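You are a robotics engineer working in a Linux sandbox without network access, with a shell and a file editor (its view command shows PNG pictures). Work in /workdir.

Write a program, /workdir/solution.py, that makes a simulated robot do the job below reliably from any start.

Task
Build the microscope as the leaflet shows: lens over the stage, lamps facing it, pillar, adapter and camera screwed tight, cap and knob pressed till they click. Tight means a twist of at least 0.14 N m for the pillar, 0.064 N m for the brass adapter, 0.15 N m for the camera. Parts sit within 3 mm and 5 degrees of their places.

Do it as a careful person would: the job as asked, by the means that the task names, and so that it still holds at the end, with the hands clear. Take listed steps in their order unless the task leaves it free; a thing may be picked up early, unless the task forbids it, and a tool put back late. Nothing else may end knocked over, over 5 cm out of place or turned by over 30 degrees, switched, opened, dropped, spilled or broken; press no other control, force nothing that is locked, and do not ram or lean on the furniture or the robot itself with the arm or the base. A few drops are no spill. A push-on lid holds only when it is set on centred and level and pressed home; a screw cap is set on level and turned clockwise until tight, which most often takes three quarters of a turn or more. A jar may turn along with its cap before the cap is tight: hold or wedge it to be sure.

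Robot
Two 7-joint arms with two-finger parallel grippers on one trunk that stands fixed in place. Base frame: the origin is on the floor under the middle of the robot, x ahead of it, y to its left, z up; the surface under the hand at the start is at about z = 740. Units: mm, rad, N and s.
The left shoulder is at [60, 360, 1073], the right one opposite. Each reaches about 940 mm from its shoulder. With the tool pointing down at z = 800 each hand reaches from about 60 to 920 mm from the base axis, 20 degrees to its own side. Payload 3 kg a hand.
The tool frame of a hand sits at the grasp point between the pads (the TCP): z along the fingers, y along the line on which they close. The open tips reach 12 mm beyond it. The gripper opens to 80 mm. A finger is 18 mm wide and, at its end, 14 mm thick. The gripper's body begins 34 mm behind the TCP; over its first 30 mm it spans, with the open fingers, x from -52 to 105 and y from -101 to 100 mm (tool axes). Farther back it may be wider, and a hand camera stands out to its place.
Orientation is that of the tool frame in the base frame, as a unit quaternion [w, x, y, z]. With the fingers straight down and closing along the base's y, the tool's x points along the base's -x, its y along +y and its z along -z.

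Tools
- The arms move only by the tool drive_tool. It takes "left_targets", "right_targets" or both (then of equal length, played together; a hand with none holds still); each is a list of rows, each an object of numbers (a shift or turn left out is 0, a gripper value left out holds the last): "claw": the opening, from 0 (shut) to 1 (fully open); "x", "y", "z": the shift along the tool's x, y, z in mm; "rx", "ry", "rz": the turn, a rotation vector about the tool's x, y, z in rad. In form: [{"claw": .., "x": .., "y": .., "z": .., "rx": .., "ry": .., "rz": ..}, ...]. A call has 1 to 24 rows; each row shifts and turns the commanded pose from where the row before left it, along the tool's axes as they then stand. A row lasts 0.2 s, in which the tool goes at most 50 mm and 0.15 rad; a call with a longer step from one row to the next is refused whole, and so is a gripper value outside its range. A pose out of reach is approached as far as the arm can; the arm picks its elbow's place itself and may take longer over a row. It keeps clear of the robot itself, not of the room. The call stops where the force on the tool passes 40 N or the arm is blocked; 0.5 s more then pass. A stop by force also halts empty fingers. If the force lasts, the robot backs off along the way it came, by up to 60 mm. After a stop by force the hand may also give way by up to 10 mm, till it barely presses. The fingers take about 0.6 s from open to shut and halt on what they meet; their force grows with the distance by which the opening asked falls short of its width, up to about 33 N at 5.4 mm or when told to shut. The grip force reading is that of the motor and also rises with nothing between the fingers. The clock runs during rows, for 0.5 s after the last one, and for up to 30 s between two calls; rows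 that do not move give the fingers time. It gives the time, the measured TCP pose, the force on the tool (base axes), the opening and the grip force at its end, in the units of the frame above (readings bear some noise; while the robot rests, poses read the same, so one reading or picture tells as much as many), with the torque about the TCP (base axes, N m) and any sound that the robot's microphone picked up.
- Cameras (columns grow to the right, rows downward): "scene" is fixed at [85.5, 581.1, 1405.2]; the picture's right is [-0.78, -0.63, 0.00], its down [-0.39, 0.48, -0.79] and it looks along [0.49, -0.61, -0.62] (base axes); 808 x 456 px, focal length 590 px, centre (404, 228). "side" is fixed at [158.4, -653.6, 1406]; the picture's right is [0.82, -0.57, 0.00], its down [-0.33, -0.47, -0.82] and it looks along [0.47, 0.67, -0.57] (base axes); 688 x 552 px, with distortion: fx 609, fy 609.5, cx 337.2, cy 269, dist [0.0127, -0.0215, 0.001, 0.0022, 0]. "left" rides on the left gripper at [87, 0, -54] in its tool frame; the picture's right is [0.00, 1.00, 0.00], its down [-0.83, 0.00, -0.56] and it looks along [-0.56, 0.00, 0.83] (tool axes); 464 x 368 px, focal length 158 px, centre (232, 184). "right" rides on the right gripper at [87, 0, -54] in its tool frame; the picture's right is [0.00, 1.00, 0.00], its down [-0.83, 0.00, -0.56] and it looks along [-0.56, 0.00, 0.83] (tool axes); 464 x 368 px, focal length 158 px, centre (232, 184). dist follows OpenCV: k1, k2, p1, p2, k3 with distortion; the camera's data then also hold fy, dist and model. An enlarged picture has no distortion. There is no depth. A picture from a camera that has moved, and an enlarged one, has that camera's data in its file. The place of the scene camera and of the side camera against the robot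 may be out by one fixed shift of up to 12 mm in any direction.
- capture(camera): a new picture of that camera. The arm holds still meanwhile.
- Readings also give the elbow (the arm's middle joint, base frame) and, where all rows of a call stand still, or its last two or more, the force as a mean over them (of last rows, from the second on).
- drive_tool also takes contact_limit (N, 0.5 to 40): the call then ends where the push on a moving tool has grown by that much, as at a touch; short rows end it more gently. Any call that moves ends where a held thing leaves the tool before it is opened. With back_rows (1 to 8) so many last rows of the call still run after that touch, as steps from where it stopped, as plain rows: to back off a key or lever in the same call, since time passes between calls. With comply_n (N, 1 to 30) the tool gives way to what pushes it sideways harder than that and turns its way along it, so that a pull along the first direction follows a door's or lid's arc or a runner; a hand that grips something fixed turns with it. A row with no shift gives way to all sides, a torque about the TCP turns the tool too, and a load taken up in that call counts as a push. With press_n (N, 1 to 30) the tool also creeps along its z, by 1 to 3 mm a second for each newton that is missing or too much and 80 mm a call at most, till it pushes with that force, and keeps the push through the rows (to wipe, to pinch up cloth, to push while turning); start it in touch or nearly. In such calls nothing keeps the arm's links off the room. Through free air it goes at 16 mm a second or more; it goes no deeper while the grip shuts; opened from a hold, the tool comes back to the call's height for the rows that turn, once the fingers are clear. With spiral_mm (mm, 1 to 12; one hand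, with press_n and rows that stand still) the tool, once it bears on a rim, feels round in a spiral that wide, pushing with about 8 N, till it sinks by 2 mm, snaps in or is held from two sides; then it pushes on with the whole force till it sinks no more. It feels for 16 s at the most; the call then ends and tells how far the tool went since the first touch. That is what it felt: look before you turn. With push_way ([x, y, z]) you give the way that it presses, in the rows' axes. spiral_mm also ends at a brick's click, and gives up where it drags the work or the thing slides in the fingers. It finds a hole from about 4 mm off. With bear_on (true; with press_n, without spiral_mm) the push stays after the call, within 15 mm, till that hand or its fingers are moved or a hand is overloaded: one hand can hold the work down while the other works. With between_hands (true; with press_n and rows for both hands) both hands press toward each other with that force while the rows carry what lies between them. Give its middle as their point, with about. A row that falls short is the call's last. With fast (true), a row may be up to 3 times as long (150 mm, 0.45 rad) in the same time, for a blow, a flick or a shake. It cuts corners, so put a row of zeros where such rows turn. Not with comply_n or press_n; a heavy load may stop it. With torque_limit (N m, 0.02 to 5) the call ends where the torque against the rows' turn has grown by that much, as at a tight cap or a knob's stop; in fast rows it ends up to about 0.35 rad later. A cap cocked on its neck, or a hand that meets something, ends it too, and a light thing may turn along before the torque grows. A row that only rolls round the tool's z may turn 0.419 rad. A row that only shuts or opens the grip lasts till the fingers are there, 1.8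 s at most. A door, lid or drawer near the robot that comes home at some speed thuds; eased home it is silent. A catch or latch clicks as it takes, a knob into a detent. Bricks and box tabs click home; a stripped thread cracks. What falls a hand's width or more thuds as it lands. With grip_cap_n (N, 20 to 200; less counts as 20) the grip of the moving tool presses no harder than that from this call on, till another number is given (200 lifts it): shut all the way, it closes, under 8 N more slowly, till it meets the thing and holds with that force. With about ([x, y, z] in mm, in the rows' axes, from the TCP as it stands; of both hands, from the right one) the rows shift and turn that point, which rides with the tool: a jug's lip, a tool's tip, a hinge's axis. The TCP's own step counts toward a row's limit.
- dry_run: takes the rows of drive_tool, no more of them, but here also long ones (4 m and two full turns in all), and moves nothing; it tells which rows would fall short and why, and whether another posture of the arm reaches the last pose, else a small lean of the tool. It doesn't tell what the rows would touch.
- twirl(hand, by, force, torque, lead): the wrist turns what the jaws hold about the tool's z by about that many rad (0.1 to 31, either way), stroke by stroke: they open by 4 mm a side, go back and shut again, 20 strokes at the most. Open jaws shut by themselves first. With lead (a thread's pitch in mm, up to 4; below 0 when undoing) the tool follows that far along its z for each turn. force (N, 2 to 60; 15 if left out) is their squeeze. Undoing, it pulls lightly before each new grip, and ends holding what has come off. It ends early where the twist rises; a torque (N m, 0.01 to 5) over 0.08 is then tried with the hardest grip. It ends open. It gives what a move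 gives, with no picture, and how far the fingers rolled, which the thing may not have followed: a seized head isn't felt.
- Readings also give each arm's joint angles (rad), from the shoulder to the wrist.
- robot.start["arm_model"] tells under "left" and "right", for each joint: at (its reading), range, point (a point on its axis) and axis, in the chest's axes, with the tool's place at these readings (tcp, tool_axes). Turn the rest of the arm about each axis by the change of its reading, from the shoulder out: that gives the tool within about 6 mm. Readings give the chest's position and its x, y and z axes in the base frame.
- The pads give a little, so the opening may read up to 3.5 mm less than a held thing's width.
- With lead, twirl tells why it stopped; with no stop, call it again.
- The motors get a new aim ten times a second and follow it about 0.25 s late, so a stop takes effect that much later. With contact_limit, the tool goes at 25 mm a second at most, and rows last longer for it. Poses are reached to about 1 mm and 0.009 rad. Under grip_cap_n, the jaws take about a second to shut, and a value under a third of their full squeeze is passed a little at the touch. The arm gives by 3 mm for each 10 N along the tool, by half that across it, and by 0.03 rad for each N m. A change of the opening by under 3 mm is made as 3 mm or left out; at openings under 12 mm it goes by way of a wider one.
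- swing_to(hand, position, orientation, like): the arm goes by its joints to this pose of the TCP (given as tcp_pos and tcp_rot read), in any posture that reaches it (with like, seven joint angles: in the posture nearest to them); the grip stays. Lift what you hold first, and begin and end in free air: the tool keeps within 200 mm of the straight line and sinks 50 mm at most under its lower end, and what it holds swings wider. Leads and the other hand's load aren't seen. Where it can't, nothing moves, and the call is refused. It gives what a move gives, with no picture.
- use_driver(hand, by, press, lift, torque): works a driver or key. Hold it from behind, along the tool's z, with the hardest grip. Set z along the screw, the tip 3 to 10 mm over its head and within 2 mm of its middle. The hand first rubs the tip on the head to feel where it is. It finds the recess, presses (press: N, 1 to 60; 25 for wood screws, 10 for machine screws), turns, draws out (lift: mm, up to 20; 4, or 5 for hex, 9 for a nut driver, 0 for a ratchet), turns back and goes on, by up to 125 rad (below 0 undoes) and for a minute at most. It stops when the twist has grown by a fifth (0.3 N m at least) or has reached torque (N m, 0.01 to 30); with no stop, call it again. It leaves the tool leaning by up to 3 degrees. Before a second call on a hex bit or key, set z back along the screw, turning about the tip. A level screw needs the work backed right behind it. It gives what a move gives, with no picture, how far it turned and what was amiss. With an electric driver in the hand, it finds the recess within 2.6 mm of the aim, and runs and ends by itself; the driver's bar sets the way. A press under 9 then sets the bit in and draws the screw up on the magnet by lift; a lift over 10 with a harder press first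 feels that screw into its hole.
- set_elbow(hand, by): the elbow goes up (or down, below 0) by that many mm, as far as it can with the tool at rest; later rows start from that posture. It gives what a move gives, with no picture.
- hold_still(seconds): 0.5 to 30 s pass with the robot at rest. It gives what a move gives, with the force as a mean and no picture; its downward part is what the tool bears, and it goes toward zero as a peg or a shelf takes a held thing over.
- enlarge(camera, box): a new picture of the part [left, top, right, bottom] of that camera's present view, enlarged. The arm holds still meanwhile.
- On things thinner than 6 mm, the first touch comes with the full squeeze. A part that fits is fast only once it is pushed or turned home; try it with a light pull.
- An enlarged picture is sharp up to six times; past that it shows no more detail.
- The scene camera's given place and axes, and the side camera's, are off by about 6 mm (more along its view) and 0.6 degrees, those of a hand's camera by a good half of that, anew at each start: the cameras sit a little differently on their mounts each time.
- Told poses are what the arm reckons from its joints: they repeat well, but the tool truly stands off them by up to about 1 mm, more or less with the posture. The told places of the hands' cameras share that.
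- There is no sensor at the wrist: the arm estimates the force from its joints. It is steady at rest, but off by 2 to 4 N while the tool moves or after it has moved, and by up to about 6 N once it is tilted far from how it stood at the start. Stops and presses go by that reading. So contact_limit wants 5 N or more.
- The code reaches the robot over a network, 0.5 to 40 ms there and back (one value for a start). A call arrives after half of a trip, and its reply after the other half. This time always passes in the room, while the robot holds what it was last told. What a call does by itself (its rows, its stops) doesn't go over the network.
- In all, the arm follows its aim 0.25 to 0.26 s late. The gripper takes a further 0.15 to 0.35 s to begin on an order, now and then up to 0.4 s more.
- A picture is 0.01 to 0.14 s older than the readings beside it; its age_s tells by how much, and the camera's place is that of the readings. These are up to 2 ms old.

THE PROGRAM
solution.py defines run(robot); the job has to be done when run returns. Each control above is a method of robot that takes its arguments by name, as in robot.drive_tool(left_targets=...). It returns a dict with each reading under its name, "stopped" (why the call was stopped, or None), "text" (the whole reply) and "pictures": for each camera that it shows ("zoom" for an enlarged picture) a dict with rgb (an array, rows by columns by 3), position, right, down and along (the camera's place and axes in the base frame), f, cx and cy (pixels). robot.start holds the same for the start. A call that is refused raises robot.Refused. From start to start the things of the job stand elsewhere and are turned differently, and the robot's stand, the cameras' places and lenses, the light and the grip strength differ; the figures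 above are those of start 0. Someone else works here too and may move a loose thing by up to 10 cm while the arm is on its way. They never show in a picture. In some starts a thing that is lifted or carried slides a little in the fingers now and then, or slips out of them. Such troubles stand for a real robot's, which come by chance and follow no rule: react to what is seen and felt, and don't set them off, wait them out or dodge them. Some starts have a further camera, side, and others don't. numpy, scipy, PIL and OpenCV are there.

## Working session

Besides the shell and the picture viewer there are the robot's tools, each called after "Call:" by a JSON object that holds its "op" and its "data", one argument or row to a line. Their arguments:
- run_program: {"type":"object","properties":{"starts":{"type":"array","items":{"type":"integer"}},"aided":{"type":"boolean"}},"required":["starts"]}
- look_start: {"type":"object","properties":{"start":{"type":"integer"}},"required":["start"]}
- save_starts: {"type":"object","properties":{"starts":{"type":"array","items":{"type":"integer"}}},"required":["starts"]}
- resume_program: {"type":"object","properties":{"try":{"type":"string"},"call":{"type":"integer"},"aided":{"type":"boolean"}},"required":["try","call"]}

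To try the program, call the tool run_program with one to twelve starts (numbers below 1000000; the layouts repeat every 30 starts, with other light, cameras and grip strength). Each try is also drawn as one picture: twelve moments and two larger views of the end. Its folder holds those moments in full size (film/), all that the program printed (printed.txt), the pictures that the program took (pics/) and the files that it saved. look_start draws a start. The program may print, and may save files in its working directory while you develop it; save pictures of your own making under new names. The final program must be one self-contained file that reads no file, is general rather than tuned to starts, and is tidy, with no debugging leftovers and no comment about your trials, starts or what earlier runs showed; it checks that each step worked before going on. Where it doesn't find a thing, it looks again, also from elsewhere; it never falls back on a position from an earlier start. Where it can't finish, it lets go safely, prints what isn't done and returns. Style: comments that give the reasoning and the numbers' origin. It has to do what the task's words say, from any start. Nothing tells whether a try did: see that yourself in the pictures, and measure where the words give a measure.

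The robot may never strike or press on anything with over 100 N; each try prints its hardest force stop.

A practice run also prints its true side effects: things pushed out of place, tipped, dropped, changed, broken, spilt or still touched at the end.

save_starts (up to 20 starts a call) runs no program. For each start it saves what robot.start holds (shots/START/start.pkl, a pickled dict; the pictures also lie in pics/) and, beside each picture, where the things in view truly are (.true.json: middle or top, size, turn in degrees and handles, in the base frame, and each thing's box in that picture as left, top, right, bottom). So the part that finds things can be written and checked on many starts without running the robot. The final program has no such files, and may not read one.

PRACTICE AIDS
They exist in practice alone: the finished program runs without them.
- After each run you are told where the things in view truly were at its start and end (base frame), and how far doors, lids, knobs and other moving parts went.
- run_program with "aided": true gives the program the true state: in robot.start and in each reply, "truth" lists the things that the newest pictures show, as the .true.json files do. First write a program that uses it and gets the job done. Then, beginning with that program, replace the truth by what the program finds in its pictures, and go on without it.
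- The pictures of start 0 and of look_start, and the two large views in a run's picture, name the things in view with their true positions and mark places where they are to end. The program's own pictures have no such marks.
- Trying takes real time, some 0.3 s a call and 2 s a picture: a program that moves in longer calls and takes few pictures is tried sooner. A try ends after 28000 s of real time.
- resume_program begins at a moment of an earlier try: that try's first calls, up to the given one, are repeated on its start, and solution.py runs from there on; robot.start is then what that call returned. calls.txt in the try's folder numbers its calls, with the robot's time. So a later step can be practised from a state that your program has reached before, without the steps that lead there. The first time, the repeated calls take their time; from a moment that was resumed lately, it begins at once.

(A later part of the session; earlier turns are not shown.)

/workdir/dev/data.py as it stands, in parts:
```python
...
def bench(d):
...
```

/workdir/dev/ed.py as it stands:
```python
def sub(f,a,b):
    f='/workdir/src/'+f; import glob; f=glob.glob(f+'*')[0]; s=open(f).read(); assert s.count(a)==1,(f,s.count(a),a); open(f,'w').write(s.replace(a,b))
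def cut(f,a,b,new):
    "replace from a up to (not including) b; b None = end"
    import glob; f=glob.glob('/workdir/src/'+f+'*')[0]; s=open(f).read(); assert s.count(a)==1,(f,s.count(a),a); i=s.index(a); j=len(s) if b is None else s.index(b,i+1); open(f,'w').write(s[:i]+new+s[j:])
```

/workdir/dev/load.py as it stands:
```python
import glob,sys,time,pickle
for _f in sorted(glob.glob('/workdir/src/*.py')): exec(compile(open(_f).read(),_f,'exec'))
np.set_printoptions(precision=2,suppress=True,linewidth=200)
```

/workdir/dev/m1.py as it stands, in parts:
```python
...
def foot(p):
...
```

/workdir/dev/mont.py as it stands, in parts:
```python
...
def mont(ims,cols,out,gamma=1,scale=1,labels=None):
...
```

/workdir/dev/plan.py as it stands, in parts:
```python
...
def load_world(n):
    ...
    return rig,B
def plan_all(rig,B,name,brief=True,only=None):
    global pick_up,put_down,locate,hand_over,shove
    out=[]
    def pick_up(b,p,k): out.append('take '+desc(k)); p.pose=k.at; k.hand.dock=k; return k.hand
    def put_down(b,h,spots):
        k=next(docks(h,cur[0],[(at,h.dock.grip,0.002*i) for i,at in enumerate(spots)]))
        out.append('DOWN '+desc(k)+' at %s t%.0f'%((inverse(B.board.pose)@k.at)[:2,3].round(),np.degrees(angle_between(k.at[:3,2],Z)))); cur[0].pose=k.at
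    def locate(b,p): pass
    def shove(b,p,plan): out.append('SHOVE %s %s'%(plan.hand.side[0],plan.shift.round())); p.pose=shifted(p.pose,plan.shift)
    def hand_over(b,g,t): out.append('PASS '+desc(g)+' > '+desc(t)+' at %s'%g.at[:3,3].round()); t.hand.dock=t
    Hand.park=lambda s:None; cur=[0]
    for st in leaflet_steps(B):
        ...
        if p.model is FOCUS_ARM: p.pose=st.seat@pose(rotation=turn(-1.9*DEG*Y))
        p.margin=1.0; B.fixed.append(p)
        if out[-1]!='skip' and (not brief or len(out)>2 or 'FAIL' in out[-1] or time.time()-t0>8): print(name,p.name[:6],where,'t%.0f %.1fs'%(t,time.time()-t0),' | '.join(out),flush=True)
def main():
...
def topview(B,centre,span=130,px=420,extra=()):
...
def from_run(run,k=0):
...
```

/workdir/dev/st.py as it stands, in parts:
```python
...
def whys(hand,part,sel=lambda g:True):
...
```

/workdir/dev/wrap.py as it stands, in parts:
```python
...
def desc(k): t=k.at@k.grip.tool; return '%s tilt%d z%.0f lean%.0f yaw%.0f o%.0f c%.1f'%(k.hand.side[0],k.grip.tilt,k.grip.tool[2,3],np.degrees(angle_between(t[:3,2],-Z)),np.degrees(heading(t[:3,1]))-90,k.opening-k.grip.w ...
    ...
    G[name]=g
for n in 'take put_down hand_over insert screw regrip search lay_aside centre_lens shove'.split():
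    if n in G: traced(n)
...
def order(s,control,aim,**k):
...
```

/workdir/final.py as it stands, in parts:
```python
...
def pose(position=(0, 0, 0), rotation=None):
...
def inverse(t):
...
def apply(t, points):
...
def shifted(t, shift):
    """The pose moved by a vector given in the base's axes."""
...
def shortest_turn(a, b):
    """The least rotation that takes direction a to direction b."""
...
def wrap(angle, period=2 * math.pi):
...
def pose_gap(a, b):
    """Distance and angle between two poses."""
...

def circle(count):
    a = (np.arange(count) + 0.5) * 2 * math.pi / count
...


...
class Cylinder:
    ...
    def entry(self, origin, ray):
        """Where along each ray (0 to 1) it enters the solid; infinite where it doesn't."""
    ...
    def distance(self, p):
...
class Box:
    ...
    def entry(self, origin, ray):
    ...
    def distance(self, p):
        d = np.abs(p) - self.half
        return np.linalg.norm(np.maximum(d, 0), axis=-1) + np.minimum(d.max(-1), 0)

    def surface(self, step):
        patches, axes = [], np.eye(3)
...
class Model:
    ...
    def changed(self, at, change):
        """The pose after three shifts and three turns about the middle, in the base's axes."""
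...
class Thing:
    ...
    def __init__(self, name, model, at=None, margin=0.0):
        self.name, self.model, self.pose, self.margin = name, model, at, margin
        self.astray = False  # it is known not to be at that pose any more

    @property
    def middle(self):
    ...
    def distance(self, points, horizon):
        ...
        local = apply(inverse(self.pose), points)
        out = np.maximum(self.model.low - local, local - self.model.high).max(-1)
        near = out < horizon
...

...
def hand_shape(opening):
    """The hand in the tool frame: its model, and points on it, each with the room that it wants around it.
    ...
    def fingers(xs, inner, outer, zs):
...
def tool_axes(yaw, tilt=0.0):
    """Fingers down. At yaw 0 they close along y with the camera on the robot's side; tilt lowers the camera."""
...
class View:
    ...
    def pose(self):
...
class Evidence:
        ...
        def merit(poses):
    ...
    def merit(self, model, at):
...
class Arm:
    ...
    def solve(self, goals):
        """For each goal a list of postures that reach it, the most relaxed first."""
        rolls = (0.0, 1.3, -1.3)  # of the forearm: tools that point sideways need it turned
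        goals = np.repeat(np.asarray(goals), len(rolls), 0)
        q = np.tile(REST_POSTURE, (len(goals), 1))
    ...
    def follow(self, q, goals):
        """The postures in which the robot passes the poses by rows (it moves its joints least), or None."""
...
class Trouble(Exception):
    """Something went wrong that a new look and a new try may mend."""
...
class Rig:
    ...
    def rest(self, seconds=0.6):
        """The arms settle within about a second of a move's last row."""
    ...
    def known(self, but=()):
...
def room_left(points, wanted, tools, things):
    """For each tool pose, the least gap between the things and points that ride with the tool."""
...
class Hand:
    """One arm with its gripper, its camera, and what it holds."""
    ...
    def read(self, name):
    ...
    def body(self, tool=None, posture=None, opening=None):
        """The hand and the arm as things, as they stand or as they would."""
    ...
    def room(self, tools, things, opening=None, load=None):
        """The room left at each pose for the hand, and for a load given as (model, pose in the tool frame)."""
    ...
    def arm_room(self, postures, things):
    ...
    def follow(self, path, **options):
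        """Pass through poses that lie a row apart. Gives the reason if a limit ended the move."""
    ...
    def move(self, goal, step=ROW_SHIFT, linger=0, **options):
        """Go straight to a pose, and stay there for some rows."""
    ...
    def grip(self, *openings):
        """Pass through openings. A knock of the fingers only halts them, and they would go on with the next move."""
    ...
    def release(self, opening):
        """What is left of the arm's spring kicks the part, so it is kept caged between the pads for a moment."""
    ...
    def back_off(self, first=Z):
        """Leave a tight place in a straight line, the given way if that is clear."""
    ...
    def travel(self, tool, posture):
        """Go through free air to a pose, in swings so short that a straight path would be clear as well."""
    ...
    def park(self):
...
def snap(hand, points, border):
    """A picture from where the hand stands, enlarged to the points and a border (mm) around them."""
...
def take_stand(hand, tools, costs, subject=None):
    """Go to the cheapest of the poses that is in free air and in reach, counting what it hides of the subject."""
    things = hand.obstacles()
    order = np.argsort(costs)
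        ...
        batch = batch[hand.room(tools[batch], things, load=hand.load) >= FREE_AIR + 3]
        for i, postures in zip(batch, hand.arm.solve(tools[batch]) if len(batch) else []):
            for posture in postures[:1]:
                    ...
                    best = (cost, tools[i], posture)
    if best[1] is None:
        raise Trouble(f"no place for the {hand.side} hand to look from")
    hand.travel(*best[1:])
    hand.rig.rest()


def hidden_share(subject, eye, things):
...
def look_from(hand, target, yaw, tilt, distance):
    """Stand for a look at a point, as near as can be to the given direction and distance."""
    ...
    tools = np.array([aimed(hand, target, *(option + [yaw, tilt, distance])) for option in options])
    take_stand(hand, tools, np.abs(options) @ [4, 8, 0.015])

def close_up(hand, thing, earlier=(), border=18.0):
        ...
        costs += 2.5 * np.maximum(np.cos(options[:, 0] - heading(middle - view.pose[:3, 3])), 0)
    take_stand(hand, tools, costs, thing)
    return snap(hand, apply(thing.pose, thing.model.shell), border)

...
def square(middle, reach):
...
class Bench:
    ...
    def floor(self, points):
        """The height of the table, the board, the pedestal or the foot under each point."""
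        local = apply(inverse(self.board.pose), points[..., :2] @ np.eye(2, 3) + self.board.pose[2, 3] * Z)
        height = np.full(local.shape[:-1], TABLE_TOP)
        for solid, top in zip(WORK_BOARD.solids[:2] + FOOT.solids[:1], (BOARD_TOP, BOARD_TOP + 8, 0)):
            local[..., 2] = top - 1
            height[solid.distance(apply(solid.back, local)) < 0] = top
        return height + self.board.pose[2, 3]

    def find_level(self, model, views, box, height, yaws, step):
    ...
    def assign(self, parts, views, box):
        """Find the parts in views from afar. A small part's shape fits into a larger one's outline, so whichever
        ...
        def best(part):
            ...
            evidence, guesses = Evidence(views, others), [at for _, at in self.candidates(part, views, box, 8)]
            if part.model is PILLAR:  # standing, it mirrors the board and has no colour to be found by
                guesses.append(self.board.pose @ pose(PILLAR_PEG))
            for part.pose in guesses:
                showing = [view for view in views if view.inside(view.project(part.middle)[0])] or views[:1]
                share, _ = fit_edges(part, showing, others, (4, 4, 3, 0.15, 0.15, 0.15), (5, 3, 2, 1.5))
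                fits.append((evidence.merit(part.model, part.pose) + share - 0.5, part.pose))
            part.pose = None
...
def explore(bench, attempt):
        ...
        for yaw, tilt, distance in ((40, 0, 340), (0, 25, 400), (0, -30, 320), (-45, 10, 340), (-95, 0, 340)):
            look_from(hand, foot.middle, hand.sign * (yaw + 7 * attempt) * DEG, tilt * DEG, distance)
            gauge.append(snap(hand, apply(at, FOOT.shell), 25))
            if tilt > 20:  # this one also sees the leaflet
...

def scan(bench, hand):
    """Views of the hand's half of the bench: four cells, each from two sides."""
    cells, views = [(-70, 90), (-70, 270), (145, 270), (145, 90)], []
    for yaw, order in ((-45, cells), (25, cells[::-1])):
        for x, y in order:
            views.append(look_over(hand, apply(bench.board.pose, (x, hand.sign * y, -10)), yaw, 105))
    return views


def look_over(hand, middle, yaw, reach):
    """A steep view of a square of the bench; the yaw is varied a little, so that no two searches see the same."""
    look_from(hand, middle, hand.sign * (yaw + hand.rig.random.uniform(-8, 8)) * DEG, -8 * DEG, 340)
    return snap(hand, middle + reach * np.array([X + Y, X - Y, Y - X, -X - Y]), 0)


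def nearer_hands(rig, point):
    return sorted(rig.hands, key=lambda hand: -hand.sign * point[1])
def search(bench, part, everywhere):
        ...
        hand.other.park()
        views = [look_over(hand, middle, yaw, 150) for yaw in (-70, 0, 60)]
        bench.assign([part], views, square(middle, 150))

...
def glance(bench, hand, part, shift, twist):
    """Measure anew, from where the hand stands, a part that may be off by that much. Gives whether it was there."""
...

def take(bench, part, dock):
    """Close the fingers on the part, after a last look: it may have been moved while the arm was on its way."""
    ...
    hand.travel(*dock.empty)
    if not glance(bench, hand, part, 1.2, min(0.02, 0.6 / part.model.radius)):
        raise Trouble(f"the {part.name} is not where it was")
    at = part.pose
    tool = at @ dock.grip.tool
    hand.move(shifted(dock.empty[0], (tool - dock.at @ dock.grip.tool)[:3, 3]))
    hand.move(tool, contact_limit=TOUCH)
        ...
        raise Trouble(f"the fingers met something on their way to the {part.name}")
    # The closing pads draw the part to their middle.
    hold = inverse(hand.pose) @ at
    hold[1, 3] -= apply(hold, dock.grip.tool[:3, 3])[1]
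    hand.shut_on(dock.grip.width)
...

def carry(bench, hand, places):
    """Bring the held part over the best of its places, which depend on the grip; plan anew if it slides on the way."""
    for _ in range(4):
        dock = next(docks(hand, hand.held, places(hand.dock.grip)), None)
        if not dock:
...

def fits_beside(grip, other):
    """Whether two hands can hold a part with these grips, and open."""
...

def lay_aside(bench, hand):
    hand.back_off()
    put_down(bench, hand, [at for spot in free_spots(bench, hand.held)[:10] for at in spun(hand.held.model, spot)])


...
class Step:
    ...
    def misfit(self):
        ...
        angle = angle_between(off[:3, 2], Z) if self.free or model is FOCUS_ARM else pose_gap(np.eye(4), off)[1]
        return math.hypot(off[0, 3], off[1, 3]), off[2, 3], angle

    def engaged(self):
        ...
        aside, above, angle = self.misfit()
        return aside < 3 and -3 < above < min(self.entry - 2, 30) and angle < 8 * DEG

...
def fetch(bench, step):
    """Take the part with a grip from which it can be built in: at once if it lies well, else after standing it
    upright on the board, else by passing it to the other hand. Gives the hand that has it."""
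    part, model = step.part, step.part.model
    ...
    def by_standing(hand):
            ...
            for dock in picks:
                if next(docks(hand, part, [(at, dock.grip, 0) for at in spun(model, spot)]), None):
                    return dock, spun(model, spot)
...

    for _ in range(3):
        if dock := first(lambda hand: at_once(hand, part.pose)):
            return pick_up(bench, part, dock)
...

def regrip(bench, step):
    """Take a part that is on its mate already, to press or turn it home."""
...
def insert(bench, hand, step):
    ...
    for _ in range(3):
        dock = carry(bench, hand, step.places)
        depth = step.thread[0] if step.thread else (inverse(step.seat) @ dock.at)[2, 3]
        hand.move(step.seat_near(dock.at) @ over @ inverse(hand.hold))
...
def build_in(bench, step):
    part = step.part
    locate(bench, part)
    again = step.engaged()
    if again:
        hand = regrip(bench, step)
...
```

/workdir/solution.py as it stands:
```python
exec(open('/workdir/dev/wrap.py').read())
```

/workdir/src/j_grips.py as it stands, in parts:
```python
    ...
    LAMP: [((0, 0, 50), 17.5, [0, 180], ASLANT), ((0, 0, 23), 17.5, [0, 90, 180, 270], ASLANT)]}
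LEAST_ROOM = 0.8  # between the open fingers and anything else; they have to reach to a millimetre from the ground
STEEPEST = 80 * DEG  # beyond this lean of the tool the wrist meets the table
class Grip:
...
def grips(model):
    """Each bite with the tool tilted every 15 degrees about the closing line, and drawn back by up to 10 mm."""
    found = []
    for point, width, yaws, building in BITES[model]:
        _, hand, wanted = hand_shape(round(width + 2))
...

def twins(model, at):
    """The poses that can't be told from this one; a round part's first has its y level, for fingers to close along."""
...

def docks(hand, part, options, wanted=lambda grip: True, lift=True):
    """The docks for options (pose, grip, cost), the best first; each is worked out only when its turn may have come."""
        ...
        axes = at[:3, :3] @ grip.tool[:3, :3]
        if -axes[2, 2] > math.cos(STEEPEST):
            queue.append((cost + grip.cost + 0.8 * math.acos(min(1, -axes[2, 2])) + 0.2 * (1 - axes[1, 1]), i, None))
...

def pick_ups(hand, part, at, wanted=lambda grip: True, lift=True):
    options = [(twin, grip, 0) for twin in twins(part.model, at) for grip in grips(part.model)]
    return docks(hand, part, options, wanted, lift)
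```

```bash
cd /workdir; cp -r src src_ctx5; cat > /tmp/e.py <<'E'
exec(open('/workdir/dev/ed.py').read())
# --- looking: skip views that are out of reach
sub('g','''    """Go to the cheapest of the poses that is in free air and in reach, counting what it hides of the subject."""''',
'''    """Go to the cheapest of the poses that is in free air and in reach, counting what it hides of the subject.
    Gives whether there was one."""''')
sub('g','''    if best[1] is None:
        raise Trouble(f"no place for the {hand.side} hand to look from")
    hand.travel(*best[1:])
    hand.rig.rest()
''','''    if best[1] is None:
        return False
    hand.travel(*best[1:])
    hand.rig.rest()
    return True
''')
sub('g','''    take_stand(hand, tools, np.abs(options) @ [4, 8, 0.015])''','''    return take_stand(hand, tools, np.abs(options) @ [4, 8, 0.015])''')
sub('g','''    take_stand(hand, tools, costs, thing)
''','''    if not take_stand(hand, tools, costs, thing):
        raise Trouble(f"the {hand.side} hand has no place to look at the {thing.name} from")
''')
sub('i','''            look_from(hand, foot.middle, hand.sign * (yaw + 7 * attempt) * DEG, tilt * DEG, distance)
            gauge''','''            if not look_from(hand, foot.middle, hand.sign * (yaw + 7 * attempt) * DEG, tilt * DEG, distance):
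                continue
            gauge''')
cut('i','def scan(','def nearer_hands','''def scan(bench, hand):
    """Views of the hand's half of the bench: four cells, each from two sides."""
    cells = [apply(bench.board.pose, (x, hand.sign * y, -10)) for x, y in ((-70, 90), (-70, 270), (145, 270), (145, 90))]
    return look_over(hand, [(cell, -45) for cell in cells] + [(cell, 25) for cell in cells[::-1]], 105)


def look_over(hand, sights, reach):
    """Steep views of squares of the bench, given as (middle, yaw). The yaw is varied a little, so that no two
    searches see the same."""
    return [snap(hand, middle + reach * np.array([X + Y, X - Y, Y - X, -X - Y]), 0) for middle, yaw in sights
            if look_from(hand, middle, hand.sign * (yaw + hand.rig.random.uniform(-8, 8)) * DEG, -8 * DEG, 340)]


''')
sub('i','''        views = [look_over(hand, middle, yaw, 150) for yaw in (-70, 0, 60)]
        bench.assign([part], views, square(middle, 150))''','''        if views := look_over(hand, [(middle, yaw) for yaw in (-70, 0, 60)], 150):
            bench.assign([part], views, square(middle, 150))''')
# --- search: nothing lies under the leaflet or off the table; likely places
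sub('h','''        """The height of the table, the board, the pedestal or the foot under each point."""
        local = apply(inverse(self.board.pose), points[..., :2] @ np.eye(2, 3) + self.board.pose[2, 3] * Z)
        height = np.full(local.shape[:-1], TABLE_TOP)
        for solid, top in zip(WORK_BOARD.solids[:2] + FOOT.solids[:1], (BOARD_TOP, BOARD_TOP + 8, 0)):
            local[..., 2] = top - 1
            height[solid.distance(apply(solid.back, local)) < 0] = top
        return height + self.board.pose[2, 3]
''','''        """The height of the table, the board, the pedestal or the foot under each point. Nothing rests on the
        leaflet, whose pictures of the parts would be taken for them, so there the floor is far down."""
        points = points[..., :2] @ np.eye(2, 3) + self.board.pose[2, 3] * Z
        local = apply(inverse(self.board.pose), points)
        height = np.full(local.shape[:-1], TABLE_TOP)
        for solid, top in zip(WORK_BOARD.solids[:2] + FOOT.solids[:1], (BOARD_TOP, BOARD_TOP + 8, 0)):
            local[..., 2] = top - 1
            height[solid.distance(apply(solid.back, local)) < 0] = top
        local = apply(inverse(self.leaflet.pose), points)
        height[(local[..., 0] > -3) & (np.abs(local[..., 1]) < LEAFLET.high[1] + 10)] = -TABLE_HEIGHT
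        return height + self.board.pose[2, 3]
''')
sub('h','''            if part.model is PILLAR:  # standing, it mirrors the board and has no colour to be found by
                guesses.append(self.board.pose @ pose(PILLAR_PEG))
            for part.pose in guesses:''','''            if part.model is PILLAR:  # standing, it mirrors the board and has no colour to be found by
                guesses.append(self.board.pose @ pose(PILLAR_PEG))
            for part.pose in guesses + part.likely:''')
sub('h','''                fits.append((evidence.merit(part.model, part.pose) + share - 0.5, part.pose))''',
'''                sunk = -self.leaflet.distance(apply(part.pose, part.model.shell), 0).min()
                fits.append((evidence.merit(part.model, part.pose) + share - 0.5 - (sunk > 6), part.pose))''')
sub('b','''        self.astray = False  # it is known not to be at that pose any more
''','''        self.astray = False  # it is known not to be at that pose any more
        self.likely = []     # poses off the ground into which it may have dropped
''')
# --- misfit at the middle
sub('l','''        return math.hypot(off[0, 3], off[1, 3]), off[2, 3], angle
''','''        shift = apply(off, model.middle * Z) - model.middle * Z
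        return math.hypot(shift[0], shift[1]), shift[2], angle
''')
sub('l',"return aside < 3 and -3","return aside < 3 + self.part.model.radius * angle / 2 and -3")
# --- meeting: batch
cut('k','    found = []\n    for i in np.argsort(costs)[:500]:','def hand_over','''    order = np.argsort(costs)[:500]
    rotations = Rotation.from_rotvec(options[order, 3:]).as_matrix() @ level
    ats = np.array([pose(place - rotation @ part.model.middle, rotation) for place, rotation in zip(places[order], rotations)])
    found = []
    for batch in np.array_split(np.arange(len(ats)), 5):
        for hand, g in ((taker, other), (giver, grip)):
            batch = batch[hand.room(ats[batch] @ g.tool, things, g.width + 14, (part.model, inverse(g.tool))) >= FREE_AIR + 3]
            postures = dict(zip(batch, hand.arm.solve(ats[batch] @ g.tool)))
            batch = batch[[bool(postures[i]) for i in batch]]
        for i in batch:
            at = ats[i]
            taking = find_dock(taker, part, at, other, False, giver.body(at @ grip.tool, postures[i][0], grip.width))
            giving = taking and find_dock(giver, part, at, grip, False,
                                          taker.body(at @ other.tool, taking.posture, other.width))
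            if giving:
                strain = giver.arm.strain(giving.posture) + taker.arm.strain(taking.posture)
                found.append((costs[order[i]] + strain, giving, taking))
            if len(found) == 6:
                break
        if found:
            return min(found, key=lambda entry: entry[0])[1:]
    return None


''')
sub('e','''        rolls = (0.0, 1.3, -1.3)  # of the forearm: tools that point sideways need it turned
''','''        if not len(goals):
            return []
        rolls = (0.0, 1.3, -1.3)  # of the forearm: tools that point sideways need it turned
''')
sub('g',"hand.arm.solve(tools[batch]) if len(batch) else [])","hand.arm.solve(tools[batch]))")
E
python3 /tmp/e.py; cat > /tmp/t4.py <<'E'
exec(open('/workdir/dev/plan.py').read())
import cProfile,pstats
rig,B=load_world('38'); 
pr=cProfile.Profile(); pr.enable(); plan_all(rig,B,'38',True,['lamp']); pr.disable(); pstats.Stats(pr).sort_stats('cumtime').print_stats(16)
E
OMP_NUM_THREADS=1 python3 /tmp/t4.py | cut -c1-200 | grep -v '^$'
```

```text
38 lamp [ 100. -152.   -6.] t90 24.1s take r tilt-105 z21 lean15 yaw53 o14 c0.0 | PASS r tilt-105 z21 lean67 yaw-112 o14 c2.8 > l tilt-45 z57 lean33 yaw-167 o14 c0.2 at [524.  18. 873.] | put l tilt-4
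38 lamp [  87. -233.   -6.] t90 4.5s take r tilt90 z23 lean0 yaw-3 o14 c0.0 | PASS r tilt90 z23 lean49 yaw-270 o14 c0.8 > l tilt0 z55 lean49 yaw21 o14 c1.7 at [539.  14. 871.] | put l tilt0 z55 lean0 
         9561252 function calls (9555746 primitive calls) in 28.548 seconds
   Ordered by: cumulative time
   List reduced from 294 to 16 due to restriction <16>
   ncalls  tottime  percall  cumtime  percall filename:lineno(function)
        1    0.000    0.000   28.548   28.548 <string>:24(plan_all)
     10/6    0.000    0.000   28.546    4.758 {built-in method builtins.next}
        2    0.000    0.000   28.455   14.227 /workdir/src/m_fetch.py:13(fetch)
        4    0.000    0.000   28.454    7.113 /workdir/src/m_fetch.py:50(first)
        2    0.001    0.000   27.406   13.703 /workdir/src/m_fetch.py:42(by_passing)
     2287    0.029    0.000   18.111    0.008 /workdir/src/j_grips.py:61(find_dock)
       11    0.033    0.003   17.197    1.563 /workdir/src/k_handle.py:135(find_meeting)
     4864    0.010    0.000   16.648    0.003 /workdir/src/f_hand.py:114(room)
     5044    1.243    0.000   16.623    0.003 /workdir/src/f_hand.py:54(room_left)
   112242    1.830    0.000   15.021    0.000 /workdir/src/b_solids.py:250(distance)
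    23286    0.139    0.000   12.096    0.001 /workdir/src/b_solids.py:179(distance)
       15    0.006    0.000   11.169    0.745 /workdir/src/j_grips.py:86(docks)
   752662   10.557    0.000   10.557    0.000 {method 'reduce' of 'numpy.ufunc' objects}
       14    0.010    0.001    9.801    0.700 /workdir/src/m_fetch.py:35(partners)
   112221    1.522    0.000    8.686    0.000 /workdir/src/b_solids.py:146(distance)
   262175    0.085    0.000    8.014    0.000 {method 'max' of 'numpy.ndarray' objects}
```

```bash
cd /workdir; cat > /tmp/e.py <<'E'
exec(open('/workdir/dev/ed.py').read())
sub('b','''        d = np.abs(p) - self.half
        return np.linalg.norm(np.maximum(d, 0), axis=-1) + np.minimum(d.max(-1), 0)
''','''        d = np.abs(p) - self.half
        outside = np.maximum(d, 0)
        return np.sqrt(np.einsum("...i,...i", outside, outside)) + np.minimum(greatest(d), 0)
''')
sub('b',"out = np.maximum(self.model.low - local, local - self.model.high).max(-1)","out = greatest(np.maximum(self.model.low - local, local - self.model.high))")
sub('b','''def circle(count):''','''def greatest(v):
    """Of the three coordinates; many times faster than max along so short an axis."""
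    return np.maximum(np.maximum(v[..., 0], v[..., 1]), v[..., 2])


def circle(count):''')
cut('k','def take(','    # The closing pads','''def approach(bench, part, dock):
    """Bring the fingers to the part, after a last look: it may have been moved while the arm was on its way."""
    hand = dock.hand
    hand.back_off()
    hand.grip(dock.opening)
    hand.travel(*dock.empty)
    if not glance(bench, hand, part, 1.2, min(0.02, 0.6 / part.model.radius)):
        raise Trouble(f"the {part.name} is not where it was")
    tool = part.pose @ dock.grip.tool
    hand.move(shifted(dock.empty[0], (tool - dock.at @ dock.grip.tool)[:3, 3]))
    hand.move(tool, contact_limit=TOUCH)
    if pose_gap(hand.pose, tool)[0] > 3:
        raise Trouble(f"the fingers met something on their way to the {part.name}")


def take(bench, part, dock):
    hand, giver = dock.hand, dock.hand.other
    part.pose = dock.at
    if giver.held is part:
        giver.hold = inverse(giver.pose) @ part.pose
    approach(bench, part, dock)
''')
sub('k',"    hold = inverse(hand.pose) @ at\n","    hold = inverse(hand.pose) @ part.pose\n")
sub('k','''    if not glance(bench, hand, part, 1.2, min(0.02, 0.6 / part.model.radius)):
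        raise Trouble(f"the {part.name} is not where it was")
''','''    if not glance(bench, hand, part, 1.2, min(0.02, 0.6 / part.model.radius)):
        raise Trouble(f"the {part.name} is not where it was")
    if hand.other.held is part:
        hand.other.hold = inverse(hand.other.pose) @ part.pose
''')
cut('k','def carry(','def fits_beside','''def carry(hand, options):
    """Bring the held part over the best of the options for a dock."""
    hand.other.park()
    dock = next(docks(hand, hand.held, options), None)
    if not dock:
        raise Trouble(f"there is no way to put the {hand.held.name} in its place")
    hand.dock = dock
    hand.travel(*dock.loaded)
    return dock


def let_go(hand):
    hand.move(hand.pose, linger=1)  # aiming at where it stands eases the arm
    hand.release(hand.dock.opening)
    hand.back_off(-hand.aim[:3, 2])


def put_down(hand, spots):
    """Rest the held part at one of the (pose, cost), feeling for the ground."""
    dock = carry(hand, [(at, hand.dock.grip, cost) for at, cost in spots])
    tool = dock.at @ inverse(hand.hold)
    if not hand.move(shifted(tool, 8 * Z), step=5, contact_limit=TOUCH):
        hand.move(shifted(tool, -3 * Z), step=2, contact_limit=0.75 * TOUCH)
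    let_go(hand)


def free_spots(bench, part, down=-Z):
    """Poses with that side down on the bare board and a finger's room all round, near and roomy ones first."""
    model, things, found = part.model, bench.rig.known(but=[part]), []
    attitude, rim = shortest_turn(down, -Z), circle(16)
    shell = (model.shell - model.middle) @ attitude.T
    radius, base = np.linalg.norm(shell[:, :2], axis=1).max(), attitude @ model.middle + shell[:, 2].min() * Z
    for x, y in itertools.product(np.arange(-110, 141, 25), np.arange(-275, 276, 25)):
        middle = apply(bench.board.pose, (x, y, BOARD_TOP))
        if np.abs(bench.floor(middle + rim * (radius + 5)) - middle[2]).max() < 1:
            probes = [np.vstack([middle + rim * r + 7 * Z for r in np.linspace(0, radius + room, 6)]) for room in (12, 40)]
            clear = [min(thing.distance(probe, 10).min() for thing in things) > 6 for probe in probes]
            if clear[0]:
                # Beside the pillar and the leaflet there is no room for the hand.
                cost = np.linalg.norm(middle - part.middle) + 120 * (not clear[1]) + 100 * (x > 60 and abs(y) < 180)
                found.append((cost, pose(middle - base, attitude)))
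    return [at for _, at in sorted(found, key=lambda entry: entry[0])]


def spun(model, at, cost=0.0):
    """The pose turned about the upright through the part's middle, every 30 degrees, as spots to put it down at."""
    return [(model.changed(at, np.r_[np.zeros(5), yaw * DEG]), cost) for yaw in range(0, 360, 30)]


def lay_aside(bench, hand):
    """Put the held part down in a free place: upright if it stands, else on a side, else as it hangs in the fingers."""
    part, spots = hand.held, []
    sides = [Y, -Y, -X] if part.model is LAMP else [-Z] if part.model is FOCUS_ARM else [-Z, X, -X]
    hand.back_off()
    for rank, down in enumerate(sides + [-part.pose[2, :3]]):
        for i, at in enumerate(free_spots(bench, part, down)[:12]):
            spots += spun(part.model, at, 1.5 * min(rank, 1) + 3 * (rank == len(sides)) + 0.05 * i)
    put_down(hand, spots)


def find_drag(bench, part):
    """A dock for the fingertips on top of a part that lies too close to others to be gripped, and the shortest level
    shift after which it could be. As dragging is rough, the shift goes a little farther."""
    model, at, things = part.model, part.pose, bench.rig.known(but=[part])
    shell = apply(at, model.shell)
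    offs = np.linalg.norm((shell - part.middle)[:, :2], axis=1)
    top = np.append(part.middle[:2], shell[offs < offs.min() + 12, 2].max() + TIP + 3)
    presses = [(at, Grip(inverse(at) @ pose(top, tool_axes(yaw * DEG)), 0), 0) for yaw in range(-90, 91, 30)]
    for length, way, hand in itertools.product((8, 20, 40, 65, 100), circle(12), nearer_hands(bench.rig, top)):
        shift = way * (length + 15)
        path = np.array([shifted(at, share * shift) for share in np.linspace(0, 1, 12)])
        room = room_left(model.shell + 3 * at[2, :3], 0.0, path, things)  # lifted, so that the ground doesn't count
        floors = bench.floor(np.array([top, top + shift]))
        on_table = bench.table.distance(apply(bench.table.pose, (0, 0, TABLE_TOP - 18)) * Z + (top + shift) * (1 - Z), 0) < -17
        if room.min() < min(room[0], 1.5) - 0.5 or np.ptp(floors) > 1 or not on_table:
            continue
        if next(pick_ups(hand, part, shifted(at, way * length), steepest=20 * DEG), None):
            for dock in docks(hand, part, presses, lift=False):
                tools = path @ dock.grip.tool
                postures = hand.arm.follow(dock.posture, tools)
                if postures is not None and min(hand.room(tools, things).min(), hand.arm_room(postures, things).min()) > 1:
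                    return dock, shift
    return None


def drag(bench, part, dock, shift):
    """The pads grip better than the board does, so a part that they press on slides along with them."""
    hand, dock.opening = dock.hand, 0
    hand.other.park()
    approach(bench, part, dock)
    hand.move(shifted(hand.aim, -8 * Z), step=2, contact_limit=0.75 * TOUCH)
    hand.move(shifted(hand.aim, shift), step=5, press_n=TOUCH)
    hand.aim, part.pose = hand.pose, shifted(part.pose, shift)
    hand.back_off()
    hand.grip(FULL_OPENING)


''')
sub('k',"hand.room(tools, things).min(), hand.arm_room","hand.room(tools, things, 0).min(), hand.arm_room")
cut('k','\n\ndef lay_aside(bench, hand):\n    hand.back_off()',None,'')
sub('j',"def docks(hand, part, options, wanted=lambda grip: True, lift=True):","def docks(hand, part, options, wanted=lambda grip: True, lift=True, steepest=STEEPEST):")
sub('j',"        if -axes[2, 2] > math.cos(STEEPEST):","        if -axes[2, 2] > math.cos(steepest):")
sub('j',"def pick_ups(hand, part, at, wanted=lambda grip: True, lift=True):","def pick_ups(hand, part, at, wanted=lambda grip: True, **limits):")
sub('j',"    return docks(hand, part, options, wanted, lift)","    return docks(hand, part, options, wanted, **limits)")
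sub('m',"[(at, dock.grip, 0) for at in spun(model, spot)]","[(at, dock.grip, 0) for at, _ in spun(model, spot)]")
cut('m','    for _ in range(3):\n        if dock := first','def regrip','''    for _ in range(5):
        if dock := first(lambda hand: at_once(hand, part.pose)):
            return pick_up(bench, part, dock)
        if model is not LAMP and (plan := first(by_standing)):  # a lamp would have to balance on its plug
            put_down(pick_up(bench, part, plan[0]), plan[1])
        elif plan := first(by_passing):
            hand = pick_up(bench, part, plan[0])
            hand_over(bench, *plan[1])
            return hand.other
        elif dock := first(lambda hand: next(pick_ups(hand, part, part.pose, steepest=50 * DEG), None)):
            lay_aside(bench, pick_up(bench, part, dock))
        elif plan := find_drag(bench, part):
            drag(bench, part, *plan)
        else:
            break
        locate(bench, part)
    raise Trouble(f"there is no way to take the {part.name}")


''')
sub('m','''    upright on the board, else by passing it to the other hand. Gives the hand that has it."""''','''    upright on the board, else by passing it to the other hand. If there is no room for any of these, it is first
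    lifted or dragged to a freer place. Gives the hand that has it."""''')
sub('n','''        dock = carry(bench, hand, step.places)
''','''        dock = carry(hand, step.places(hand.dock.grip))
        if check_hold(bench, hand):
            continue
''')
sub('n','''    for _ in range(3):
        dock = carry''','''    for _ in range(4):
        dock = carry''')
sub('o','''    part = step.part
    locate(bench, part)
''','''    part = step.part
    locate(bench, part)
    part.likely = [step.seat]
''')
E
python3 /tmp/e.py; python3 - <<'E'
s=open('/workdir/dev/plan.py').read()
s=s.replace("global pick_up,put_down,locate,hand_over,shove","global pick_up,put_down,locate,hand_over,drag")
s=s.replace("def put_down(b,h,spots):","def put_down(h,spots):").replace("[(at,h.dock.grip,0.002*i) for i,at in enumerate(spots)]","[(at,h.dock.grip,c) for at,c in spots]")
s=s.replace("def shove(b,p,plan): out.append('SHOVE %s %s'%(plan.hand.side[0],plan.shift.round())); p.pose=shifted(p.pose,plan.shift)","def drag(b,p,k,sh): out.append('DRAG %s %s'%(desc(k),sh.round())); p.pose=shifted(p.pose,sh)")
s=s.replace("k.hand.dock=k; return k.hand","k.hand.dock=k; k.hand.held=p; return k.hand").replace("cur[0].pose=k.at\n","cur[0].pose=k.at; h.held=None\n").replace("Hand.park=lambda s:None;","Hand.park=Hand.back_off=lambda s:None;")
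s=s.replace("        p.margin=1.0; B.fixed","        for h in rig.hands: h.held=None\n        p.margin=1.0; B.fixed")
s=s.replace("def plan_all(rig,B,name,brief=True,only=None):","def plan_all(rig,B,name,brief=True,only=None):\n  if 1:").replace("\n  if 1:","")
s=s.replace("(not brief or len(out)>2 or 'FAIL' in out[-1] or time.time()-t0>8)","(not brief or len(out)>4-(out[1:2]or[''])[0].startswith('xx') or 'DRAG' in out[0] or 'FAIL' in out[-1] or time.time()-t0>15)")
open('/workdir/dev/plan.py','w').write(s)
s=open('/workdir/dev/wrap.py').read().replace("centre_lens shove","centre_lens drag"); open('/workdir/dev/wrap.py','w').write(s)
import pickle,glob,sys
E
cat > /tmp/t5.py <<'E'
exec(open('/workdir/dev/plan.py').read())
s,P=from_run('030_start30',-1); s0,P0=from_run('030_start30',0)
P0[12]=pose([717,-376.9,740]); P0[13]=[p for p in P[12:14] if abs(p[0,3]-750)<40][0]
pickle.dump((s0,P0),open('/workdir/dev/worlds/30.pkl','wb'))
s,P=from_run('030_start33',-1); s0,P0=from_run('030_start33',0); P0[13]=P[13]; pickle.dump((s0,P0),open('/workdir/dev/worlds/33.pkl','wb'))
E
export OMP_NUM_THREADS=1; python3 /tmp/t5.py; (python3 dev/plan.py b 30 33 34 37 31 38 39 > /tmp/p1.txt 2>&1 & python3 dev/plan.py b 44 52 56 57 46 54 59 > /tmp/p2.txt 2>&1; wait); cat /tmp/p1.txt /tmp/p2.txt | sed 's/ o14//g; s/ c[0-9].[0-9]//g' | cut -c1-330
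```

```text
Traceback (most recent call last):
  File "/workdir/dev/plan.py", line 69, in <module>
    if __name__=='__main__' and len(sys.argv)>2: main()
                                                 ~~~~^^
  File "/workdir/dev/plan.py", line 54, in main
    plan_all(*(world(ds[0]) if ds else load_world(n)),n,sys.argv[1]=='b')
    ~~~~~~~~^^^^^^^^^^^^^^^^^^^^^^^^^^^^^^^^^^^^^^^^^^^^^^^^^^^^^^^^^^^^^
  File "/workdir/dev/plan.py", line 41, in plan_all
    h=fetch(B,st); k=next(docks(h,p,st.places(h.dock.grip))); out.append('put '+desc(k)+' h%.0f'%(inverse(st.seat)@k.at)[2,3])
  File "/workdir/src/m_fetch.py", line 65, in fetch
    elif plan := find_drag(bench, part):
                 ~~~~~~~~~^^^^^^^^^^^^^
  File "/workdir/src/k_handle.py", line 157, in find_drag
    on_table = bench.table.distance(apply(bench.table.pose, (0, 0, TABLE_TOP - 18)) * Z + (top + shift) * (1 - Z), 0) < -17
               ~~~~~~~~~~~~~~~~~~~~^^^^^^^^^^^^^^^^^^^^^^^^^^^^^^^^^^^^^^^^^^^^^^^^^^^^^^^^^^^^^^^^^^^^^^^^^^^^^^^^^^
  File "/workdir/src/b_solids.py", line 262, in distance
    out[near] = self.model.distance(local[near])
    ~~~^^^^^^
TypeError: 'numpy.float64' object does not support item assignment
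Traceback (most recent call last):
  File "/workdir/dev/plan.py", line 69, in <module>
    if __name__=='__main__' and len(sys.argv)>2: main()
                                                 ~~~~^^
  File "/workdir/dev/plan.py", line 54, in main
    plan_all(*(world(ds[0]) if ds else load_world(n)),n,sys.argv[1]=='b')
    ~~~~~~~~^^^^^^^^^^^^^^^^^^^^^^^^^^^^^^^^^^^^^^^^^^^^^^^^^^^^^^^^^^^^^
  File "/workdir/dev/plan.py", line 41, in plan_all
    h=fetch(B,st); k=next(docks(h,p,st.places(h.dock.grip))); out.append('put '+desc(k)+' h%.0f'%(inverse(st.seat)@k.at)[2,3])
  File "/workdir/src/m_fetch.py", line 65, in fetch
    elif plan := find_drag(bench, part):
                 ~~~~~~~~~^^^^^^^^^^^^^
  File "/workdir/src/k_handle.py", line 157, in find_drag
    on_table = bench.table.distance(apply(bench.table.pose, (0, 0, TABLE_TOP - 18)) * Z + (top + shift) * (1 - Z), 0) < -17
               ~~~~~~~~~~~~~~~~~~~~^^^^^^^^^^^^^^^^^^^^^^^^^^^^^^^^^^^^^^^^^^^^^^^^^^^^^^^^^^^^^^^^^^^^^^^^^^^^^^^^^^
  File "/workdir/src/b_solids.py", line 262, in distance
    out[near] = self.model.distance(local[near])
    ~~~^^^^^^
TypeError: 'numpy.float64' object does not support item assignment
```

```bash
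cd /workdir; cat > /tmp/e.py <<'E'
exec(open('/workdir/dev/ed.py').read())
cut('k','        on_table = bench','        if room.min()','''        x, y, _ = apply(inverse(bench.table.pose), top + shift)
        on_table = min(x - TABLE.low[0], TABLE.high[1] - y) > model.radius
''')
E
python3 /tmp/e.py; export OMP_NUM_THREADS=1; (python3 dev/plan.py b 30 33 34 37 31 38 39 > /tmp/p1.txt 2>&1 & python3 dev/plan.py b 44 52 56 57 46 54 59 > /tmp/p2.txt 2>&1; wait); cat /tmp/p1.txt /tmp/p2.txt | sed 's/ o14//g; s/ c[0-9].[0-9]//g' | cut -c1-330
```

```text
30 lamp [170. -14. -10.] t96 54.4s FAIL there is no way to take the lamp
33 lamp [-115. -201.   -7.] t90 29.9s FAIL there is no way to take the lamp
33 cap [ 110. -318.  -13.] t19 15.7s take r tilt15 z17 lean6 yaw-79 | DOWN r tilt15 z17 lean15 yaw30 at [  15. -250.] t0 | take l tilt0 z15 lean0 yaw30 | put l tilt0 z15 lean0 yaw0 h0
33 lens UNSEEN
34 lamp [ -51. -117.   -7.] t90 44.0s DRAG r tilt0 z31 lean0 yaw0 [34.  9.  0.] | take r tilt90 z23 lean1 yaw-73 | PASS r tilt90 z23 lean49 yaw-270 > l tilt0 z55 lean49 yaw-159 at [538. -36. 930.] | put l tilt0 z55 lean0 yaw-90 h0
37 lamp [ -45. -148.   -7.] t90 33.0s DRAG r tilt0 z31 lean0 yaw0 [ -6. -22.   0.] | take r tilt90 z23 lean1 yaw-69 | PASS r tilt90 z23 lean49 yaw-270 > l tilt0 z55 lean49 yaw-159 at [558. -37. 871.] | put l tilt0 z55 lean0 yaw-90 h0
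38 lamp [ 100. -152.   -6.] t90 15.7s take r tilt-105 z21 lean15 yaw53 | PASS r tilt-105 z21 lean67 yaw-112 > l tilt-45 z57 lean33 yaw-167 at [524.  18. 873.] | put l tilt-45 z57 lean45 yaw-90 h0
44 lamp [-108. -230.   -7.] t90 45.1s DRAG r tilt0 z31 lean0 yaw0 [-25.  25.   0.] | take r tilt-105 z21 lean15 yaw-259 | PASS r tilt-105 z21 lean67 yaw-112 > l tilt-45 z57 lean33 yaw-167 at [573. -32. 874.] | put l tilt-45 z57 lean45 yaw-270 h0
52 lamp [ -93. -103.   -7.] t90 18.6s take r tilt-105 z20 lean15 yaw9 o8 | PASS r tilt-105 z20 lean67 yaw-112 > l tilt-45 z57 lean33 yaw-167 at [524. -32. 873.] | put l tilt-45 z57 lean45 yaw-90 h0
52 lens [217.  -4.  -0.] t84 16.3s take l tilt-120 z59 lean38 yaw-191 | DOWN l tilt-120 z59 lean30 yaw30 at [ 122. -182.] t90 | take r tilt-60 z64 lean30 yaw30 | DOWN r tilt-60 z64 lean60 yaw-30 at [  90. -200.] t0 | take r tilt0 z70 lean0 yaw-0 | put r tilt0 z70 lean2 yaw-0 h0
52 camera [180. -58.   3.] t17 18.1s DRAG r tilt0 z64 lean0 yaw0 [ -6. -22.   0.] | take r tilt0 z34 lean17 yaw-226 | put r tilt0 z34 lean2 yaw-0 h0
56 lamp [ -55. -111.   -6.] t90 32.7s DRAG r tilt0 z31 lean0 yaw0 [34.  9.  0.] | take r tilt90 z23 lean1 yaw-52 o8 | PASS r tilt90 z23 lean49 yaw-270 > l tilt0 z55 lean49 yaw-159 at [589. -86. 871.] | put l tilt0 z55 lean0 yaw-90 h0
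57 lamp [-148. -145.  -11.] t72 32.7s take r tilt-120 z18 lean48 yaw-178 | PASS r tilt-120 z18 lean64 yaw-90 > l tilt0 z60 lean64 yaw-220 at [574. -41. 884.] | put l tilt0 z60 lean0 yaw-90 h0
```

```bash
cd /workdir; cat > /tmp/t6.py <<'E'
exec(open('/workdir/dev/plan.py').read())
ims=[]
for n in ('30','33'):
    rig,B=load_world(n); part=B.parts[9]; model,at=part.model,part.pose; things=rig.known(but=[part])
    ims.append(topview(B,part.middle,130,400))
    for h in rig.hands: print(n,h.side,whys(h,part))
    for length in (8,20,40,65,100):
        row=[]
        for way in circle(12):
            shift=way*(length+15); path=np.array([shifted(at,s*shift) for s in np.linspace(0,1,12)]); room=room_left(model.shell+3*at[2,:3],0.0,path,things)
            fl=np.ptp(B.floor(np.array([part.middle,part.middle+shift])))
            row.append('%.0f'%room.min() if room.min()<min(room[0],1.5)-.5 else ('F' if fl>1 else '')+('ok' if any(next(pick_ups(h,part,shifted(at,way*length),steepest=20*DEG),None) for h in rig.hands) else 'no'))
        print(length,'%.1f'%room[0],row)
mont(ims,2,'/workdir/pics/a.png',1,1,['30','33'])
E
OMP_NUM_THREADS=1 python3 /tmp/t6.py
```

```text
30 left {'room table': 89, 'room lens': 43, 'room leaflet': 26}
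30 right {'room table': 89, 'room lens': 43, 'room leaflet': 26}
8 2.2 ['no', 'no', 'no', '1', '-1', '-2', '-2', '-1', '1', 'no', 'no', 'no']
20 2.2 ['no', 'no', 'no', '0', '-3', '-4', '-4', '-3', '0', 'no', 'no', 'no']
40 2.2 ['-3', '-1', 'no', '-1', '-5', '-8', '-8', '-4', '-1', 'no', 'no', '-3']
65 2.2 ['-3', '-3', 'no', '-2', '-8', '-8', '-8', '-7', '-13', 'no', '-3', '-3']
100 2.2 ['-3', '-3', 'no', '-4', '-8', '-8', '-8', '-8', '-21', 'no', '-3', '-3']
33 left {'room table': 18, 'room adapter': 13, 'room board': 39}
33 right {'room table': 18, 'room adapter': 13, 'room board': 39}
8 1.2 ['-7', '-5', 'no', 'no', 'no', 'Fno', 'Fno', 'no', '-1', '-6', '-6', '-6']
20 1.2 ['-7', '-7', '-6', '-0', 'Fok', 'Fok', 'Fok', '-4', '-2', '-6', '-6', '-6']
40 1.2 ['-7', '-6', '-6', '-0', 'Fok', 'Fok', 'Fok', '-17', '-7', '-6', '-6', '-6']
65 1.2 ['-7', '-6', '-6', '0', 'Fok', 'Fok', 'Fok', '-18', '-11', '-6', '-6', '-6']
100 1.2 ['-14', '-7', '-7', 'Fok', 'Fok', 'Fok', 'Fok', '-18', '-16', '-6', '-6', '-6']
```

View /workdir/pics/a.png

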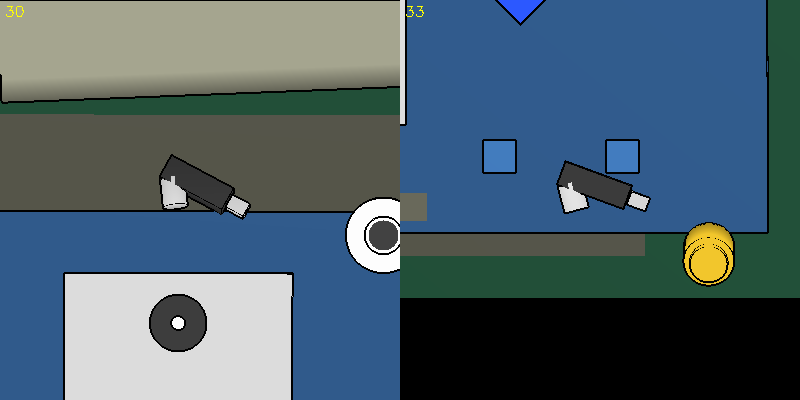

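```bash
cd /workdir; cat > /tmp/e.py <<'E'
exec(open('/workdir/dev/ed.py').read())
sub('k','''        floors = bench.floor(np.array([top, top + shift]))
''','')
sub('k',"or np.ptp(floors) > 1 or not","or not")
sub('j','''LEAST_ROOM = 0.8''','''LENGTHWISE = {LAMP: 61}  # end to end, for when it lies with its side against something
LEAST_ROOM = 0.8''')
cut('j','    found = []\n    for point, width, yaws, building','def twins','''    found, bites = [], [(pose(point), *rest) for point, *rest in BITES[model]]
    if model in LENGTHWISE:
        bites.append((pose(LENGTHWISE[model] / 2 * Z, ACROSS), LENGTHWISE[model], [0, 180], []))
    for frame, width, yaws, building in bites:
        _, hand, wanted = hand_shape(round(width + 2))
        for yaw, tilt, back in itertools.product(yaws, range(-165, 181, 15), (0, 2.5, 5, 7.5, 10)):
            tool = frame @ pose(rotation=tool_axes(yaw * DEG, tilt * DEG)) @ pose(-back * Z)
            if (model.distance(apply(tool, hand)) - wanted).min() > 0:
                found.append(Grip(tool, width, tilt, 0.04 * abs(back - 4), tilt in building))
    return found


''')
E
python3 /tmp/e.py; export OMP_NUM_THREADS=1; (python3 dev/plan.py b 30 33 34 37 > /tmp/p1.txt 2>&1 & python3 dev/plan.py b 44 56 57 38 > /tmp/p2.txt 2>&1; wait); cat /tmp/p1.txt /tmp/p2.txt | sed 's/ o14//g; s/ c[0-9].[0-9]//g' | cut -c1-330
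```

```text
30 lamp [170. -14. -10.] t96 45.4s take r tilt-150 z30 lean20 yaw-28 | PASS r tilt-150 z30 lean69 yaw-45 > l tilt-60 z28 lean69 yaw-225 at [579. -27. 867.] | put l tilt-60 z28 lean60 yaw-180 h3
33 lamp [-115. -201.   -7.] t90 97.2s take r tilt180 z30 lean1 yaw-20 | DOWN r tilt180 z30 lean0 yaw30 at [  12. -248.] t90 | take r tilt90 z23 lean0 yaw-240 | PASS r tilt90 z23 lean45 yaw-270 > l tilt0 z55 lean45 yaw0 at [697.  13. 873.] | put l tilt0 z55 lean0 yaw-90 h0
33 cap [ 110. -318.  -13.] t19 15.6s take r tilt15 z17 lean6 yaw-79 | DOWN r tilt15 z17 lean15 yaw30 at [  15. -250.] t0 | take l tilt0 z15 lean0 yaw30 | put l tilt0 z15 lean0 yaw0 h0
33 lens UNSEEN
34 lamp [ -51. -117.   -7.] t90 61.8s DRAG r tilt0 z31 lean0 yaw0 [  6. -22.   0.] | take r tilt180 z30 lean1 yaw17 | PASS r tilt180 z30 lean77 yaw-120 > l tilt-60 z28 lean77 yaw90 at [480. -22. 871.] | put l tilt-60 z28 lean60 yaw-180 h3
34 lamp [-122. -286.   -7.] t90 15.6s take r tilt90 z23 lean1 yaw-83 | PASS r tilt90 z23 lean28 yaw-270 > l tilt0 z55 lean62 yaw0 at [467. -41. 879.] | put l tilt0 z55 lean0 yaw-90 h0
37 lamp [ -45. -148.   -7.] t90 20.6s take r tilt150 z30 lean31 yaw21 | PASS r tilt150 z30 lean69 yaw-225 > l tilt-60 z28 lean69 yaw-225 at [628. -27. 867.] | put l tilt-60 z28 lean60 yaw-180 h3
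37 lamp [-154. -259.  -14.] t91 24.8s take r tilt90 z23 lean8 yaw-102 | PASS r tilt90 z23 lean45 yaw-270 > l tilt0 z55 lean45 yaw0 at [647. -37. 872.] | put l tilt0 z55 lean0 yaw-90 h0
44 lamp [-108. -230.   -7.] t90 19.8s take r tilt135 z30 lean45 yaw11 | PASS r tilt135 z30 lean60 yaw-126 > l tilt-45 z27 lean60 yaw55 at [531. -21. 873.] | put l tilt-45 z27 lean45 yaw-90 h3
57 lamp [-148. -145.  -11.] t72 46.1s take r tilt-120 z18 lean48 yaw-178 | PASS r tilt-120 z18 lean64 yaw-90 > l tilt0 z60 lean64 yaw-220 at [574. -41. 884.] | put l tilt0 z60 lean0 yaw-90 h0
```

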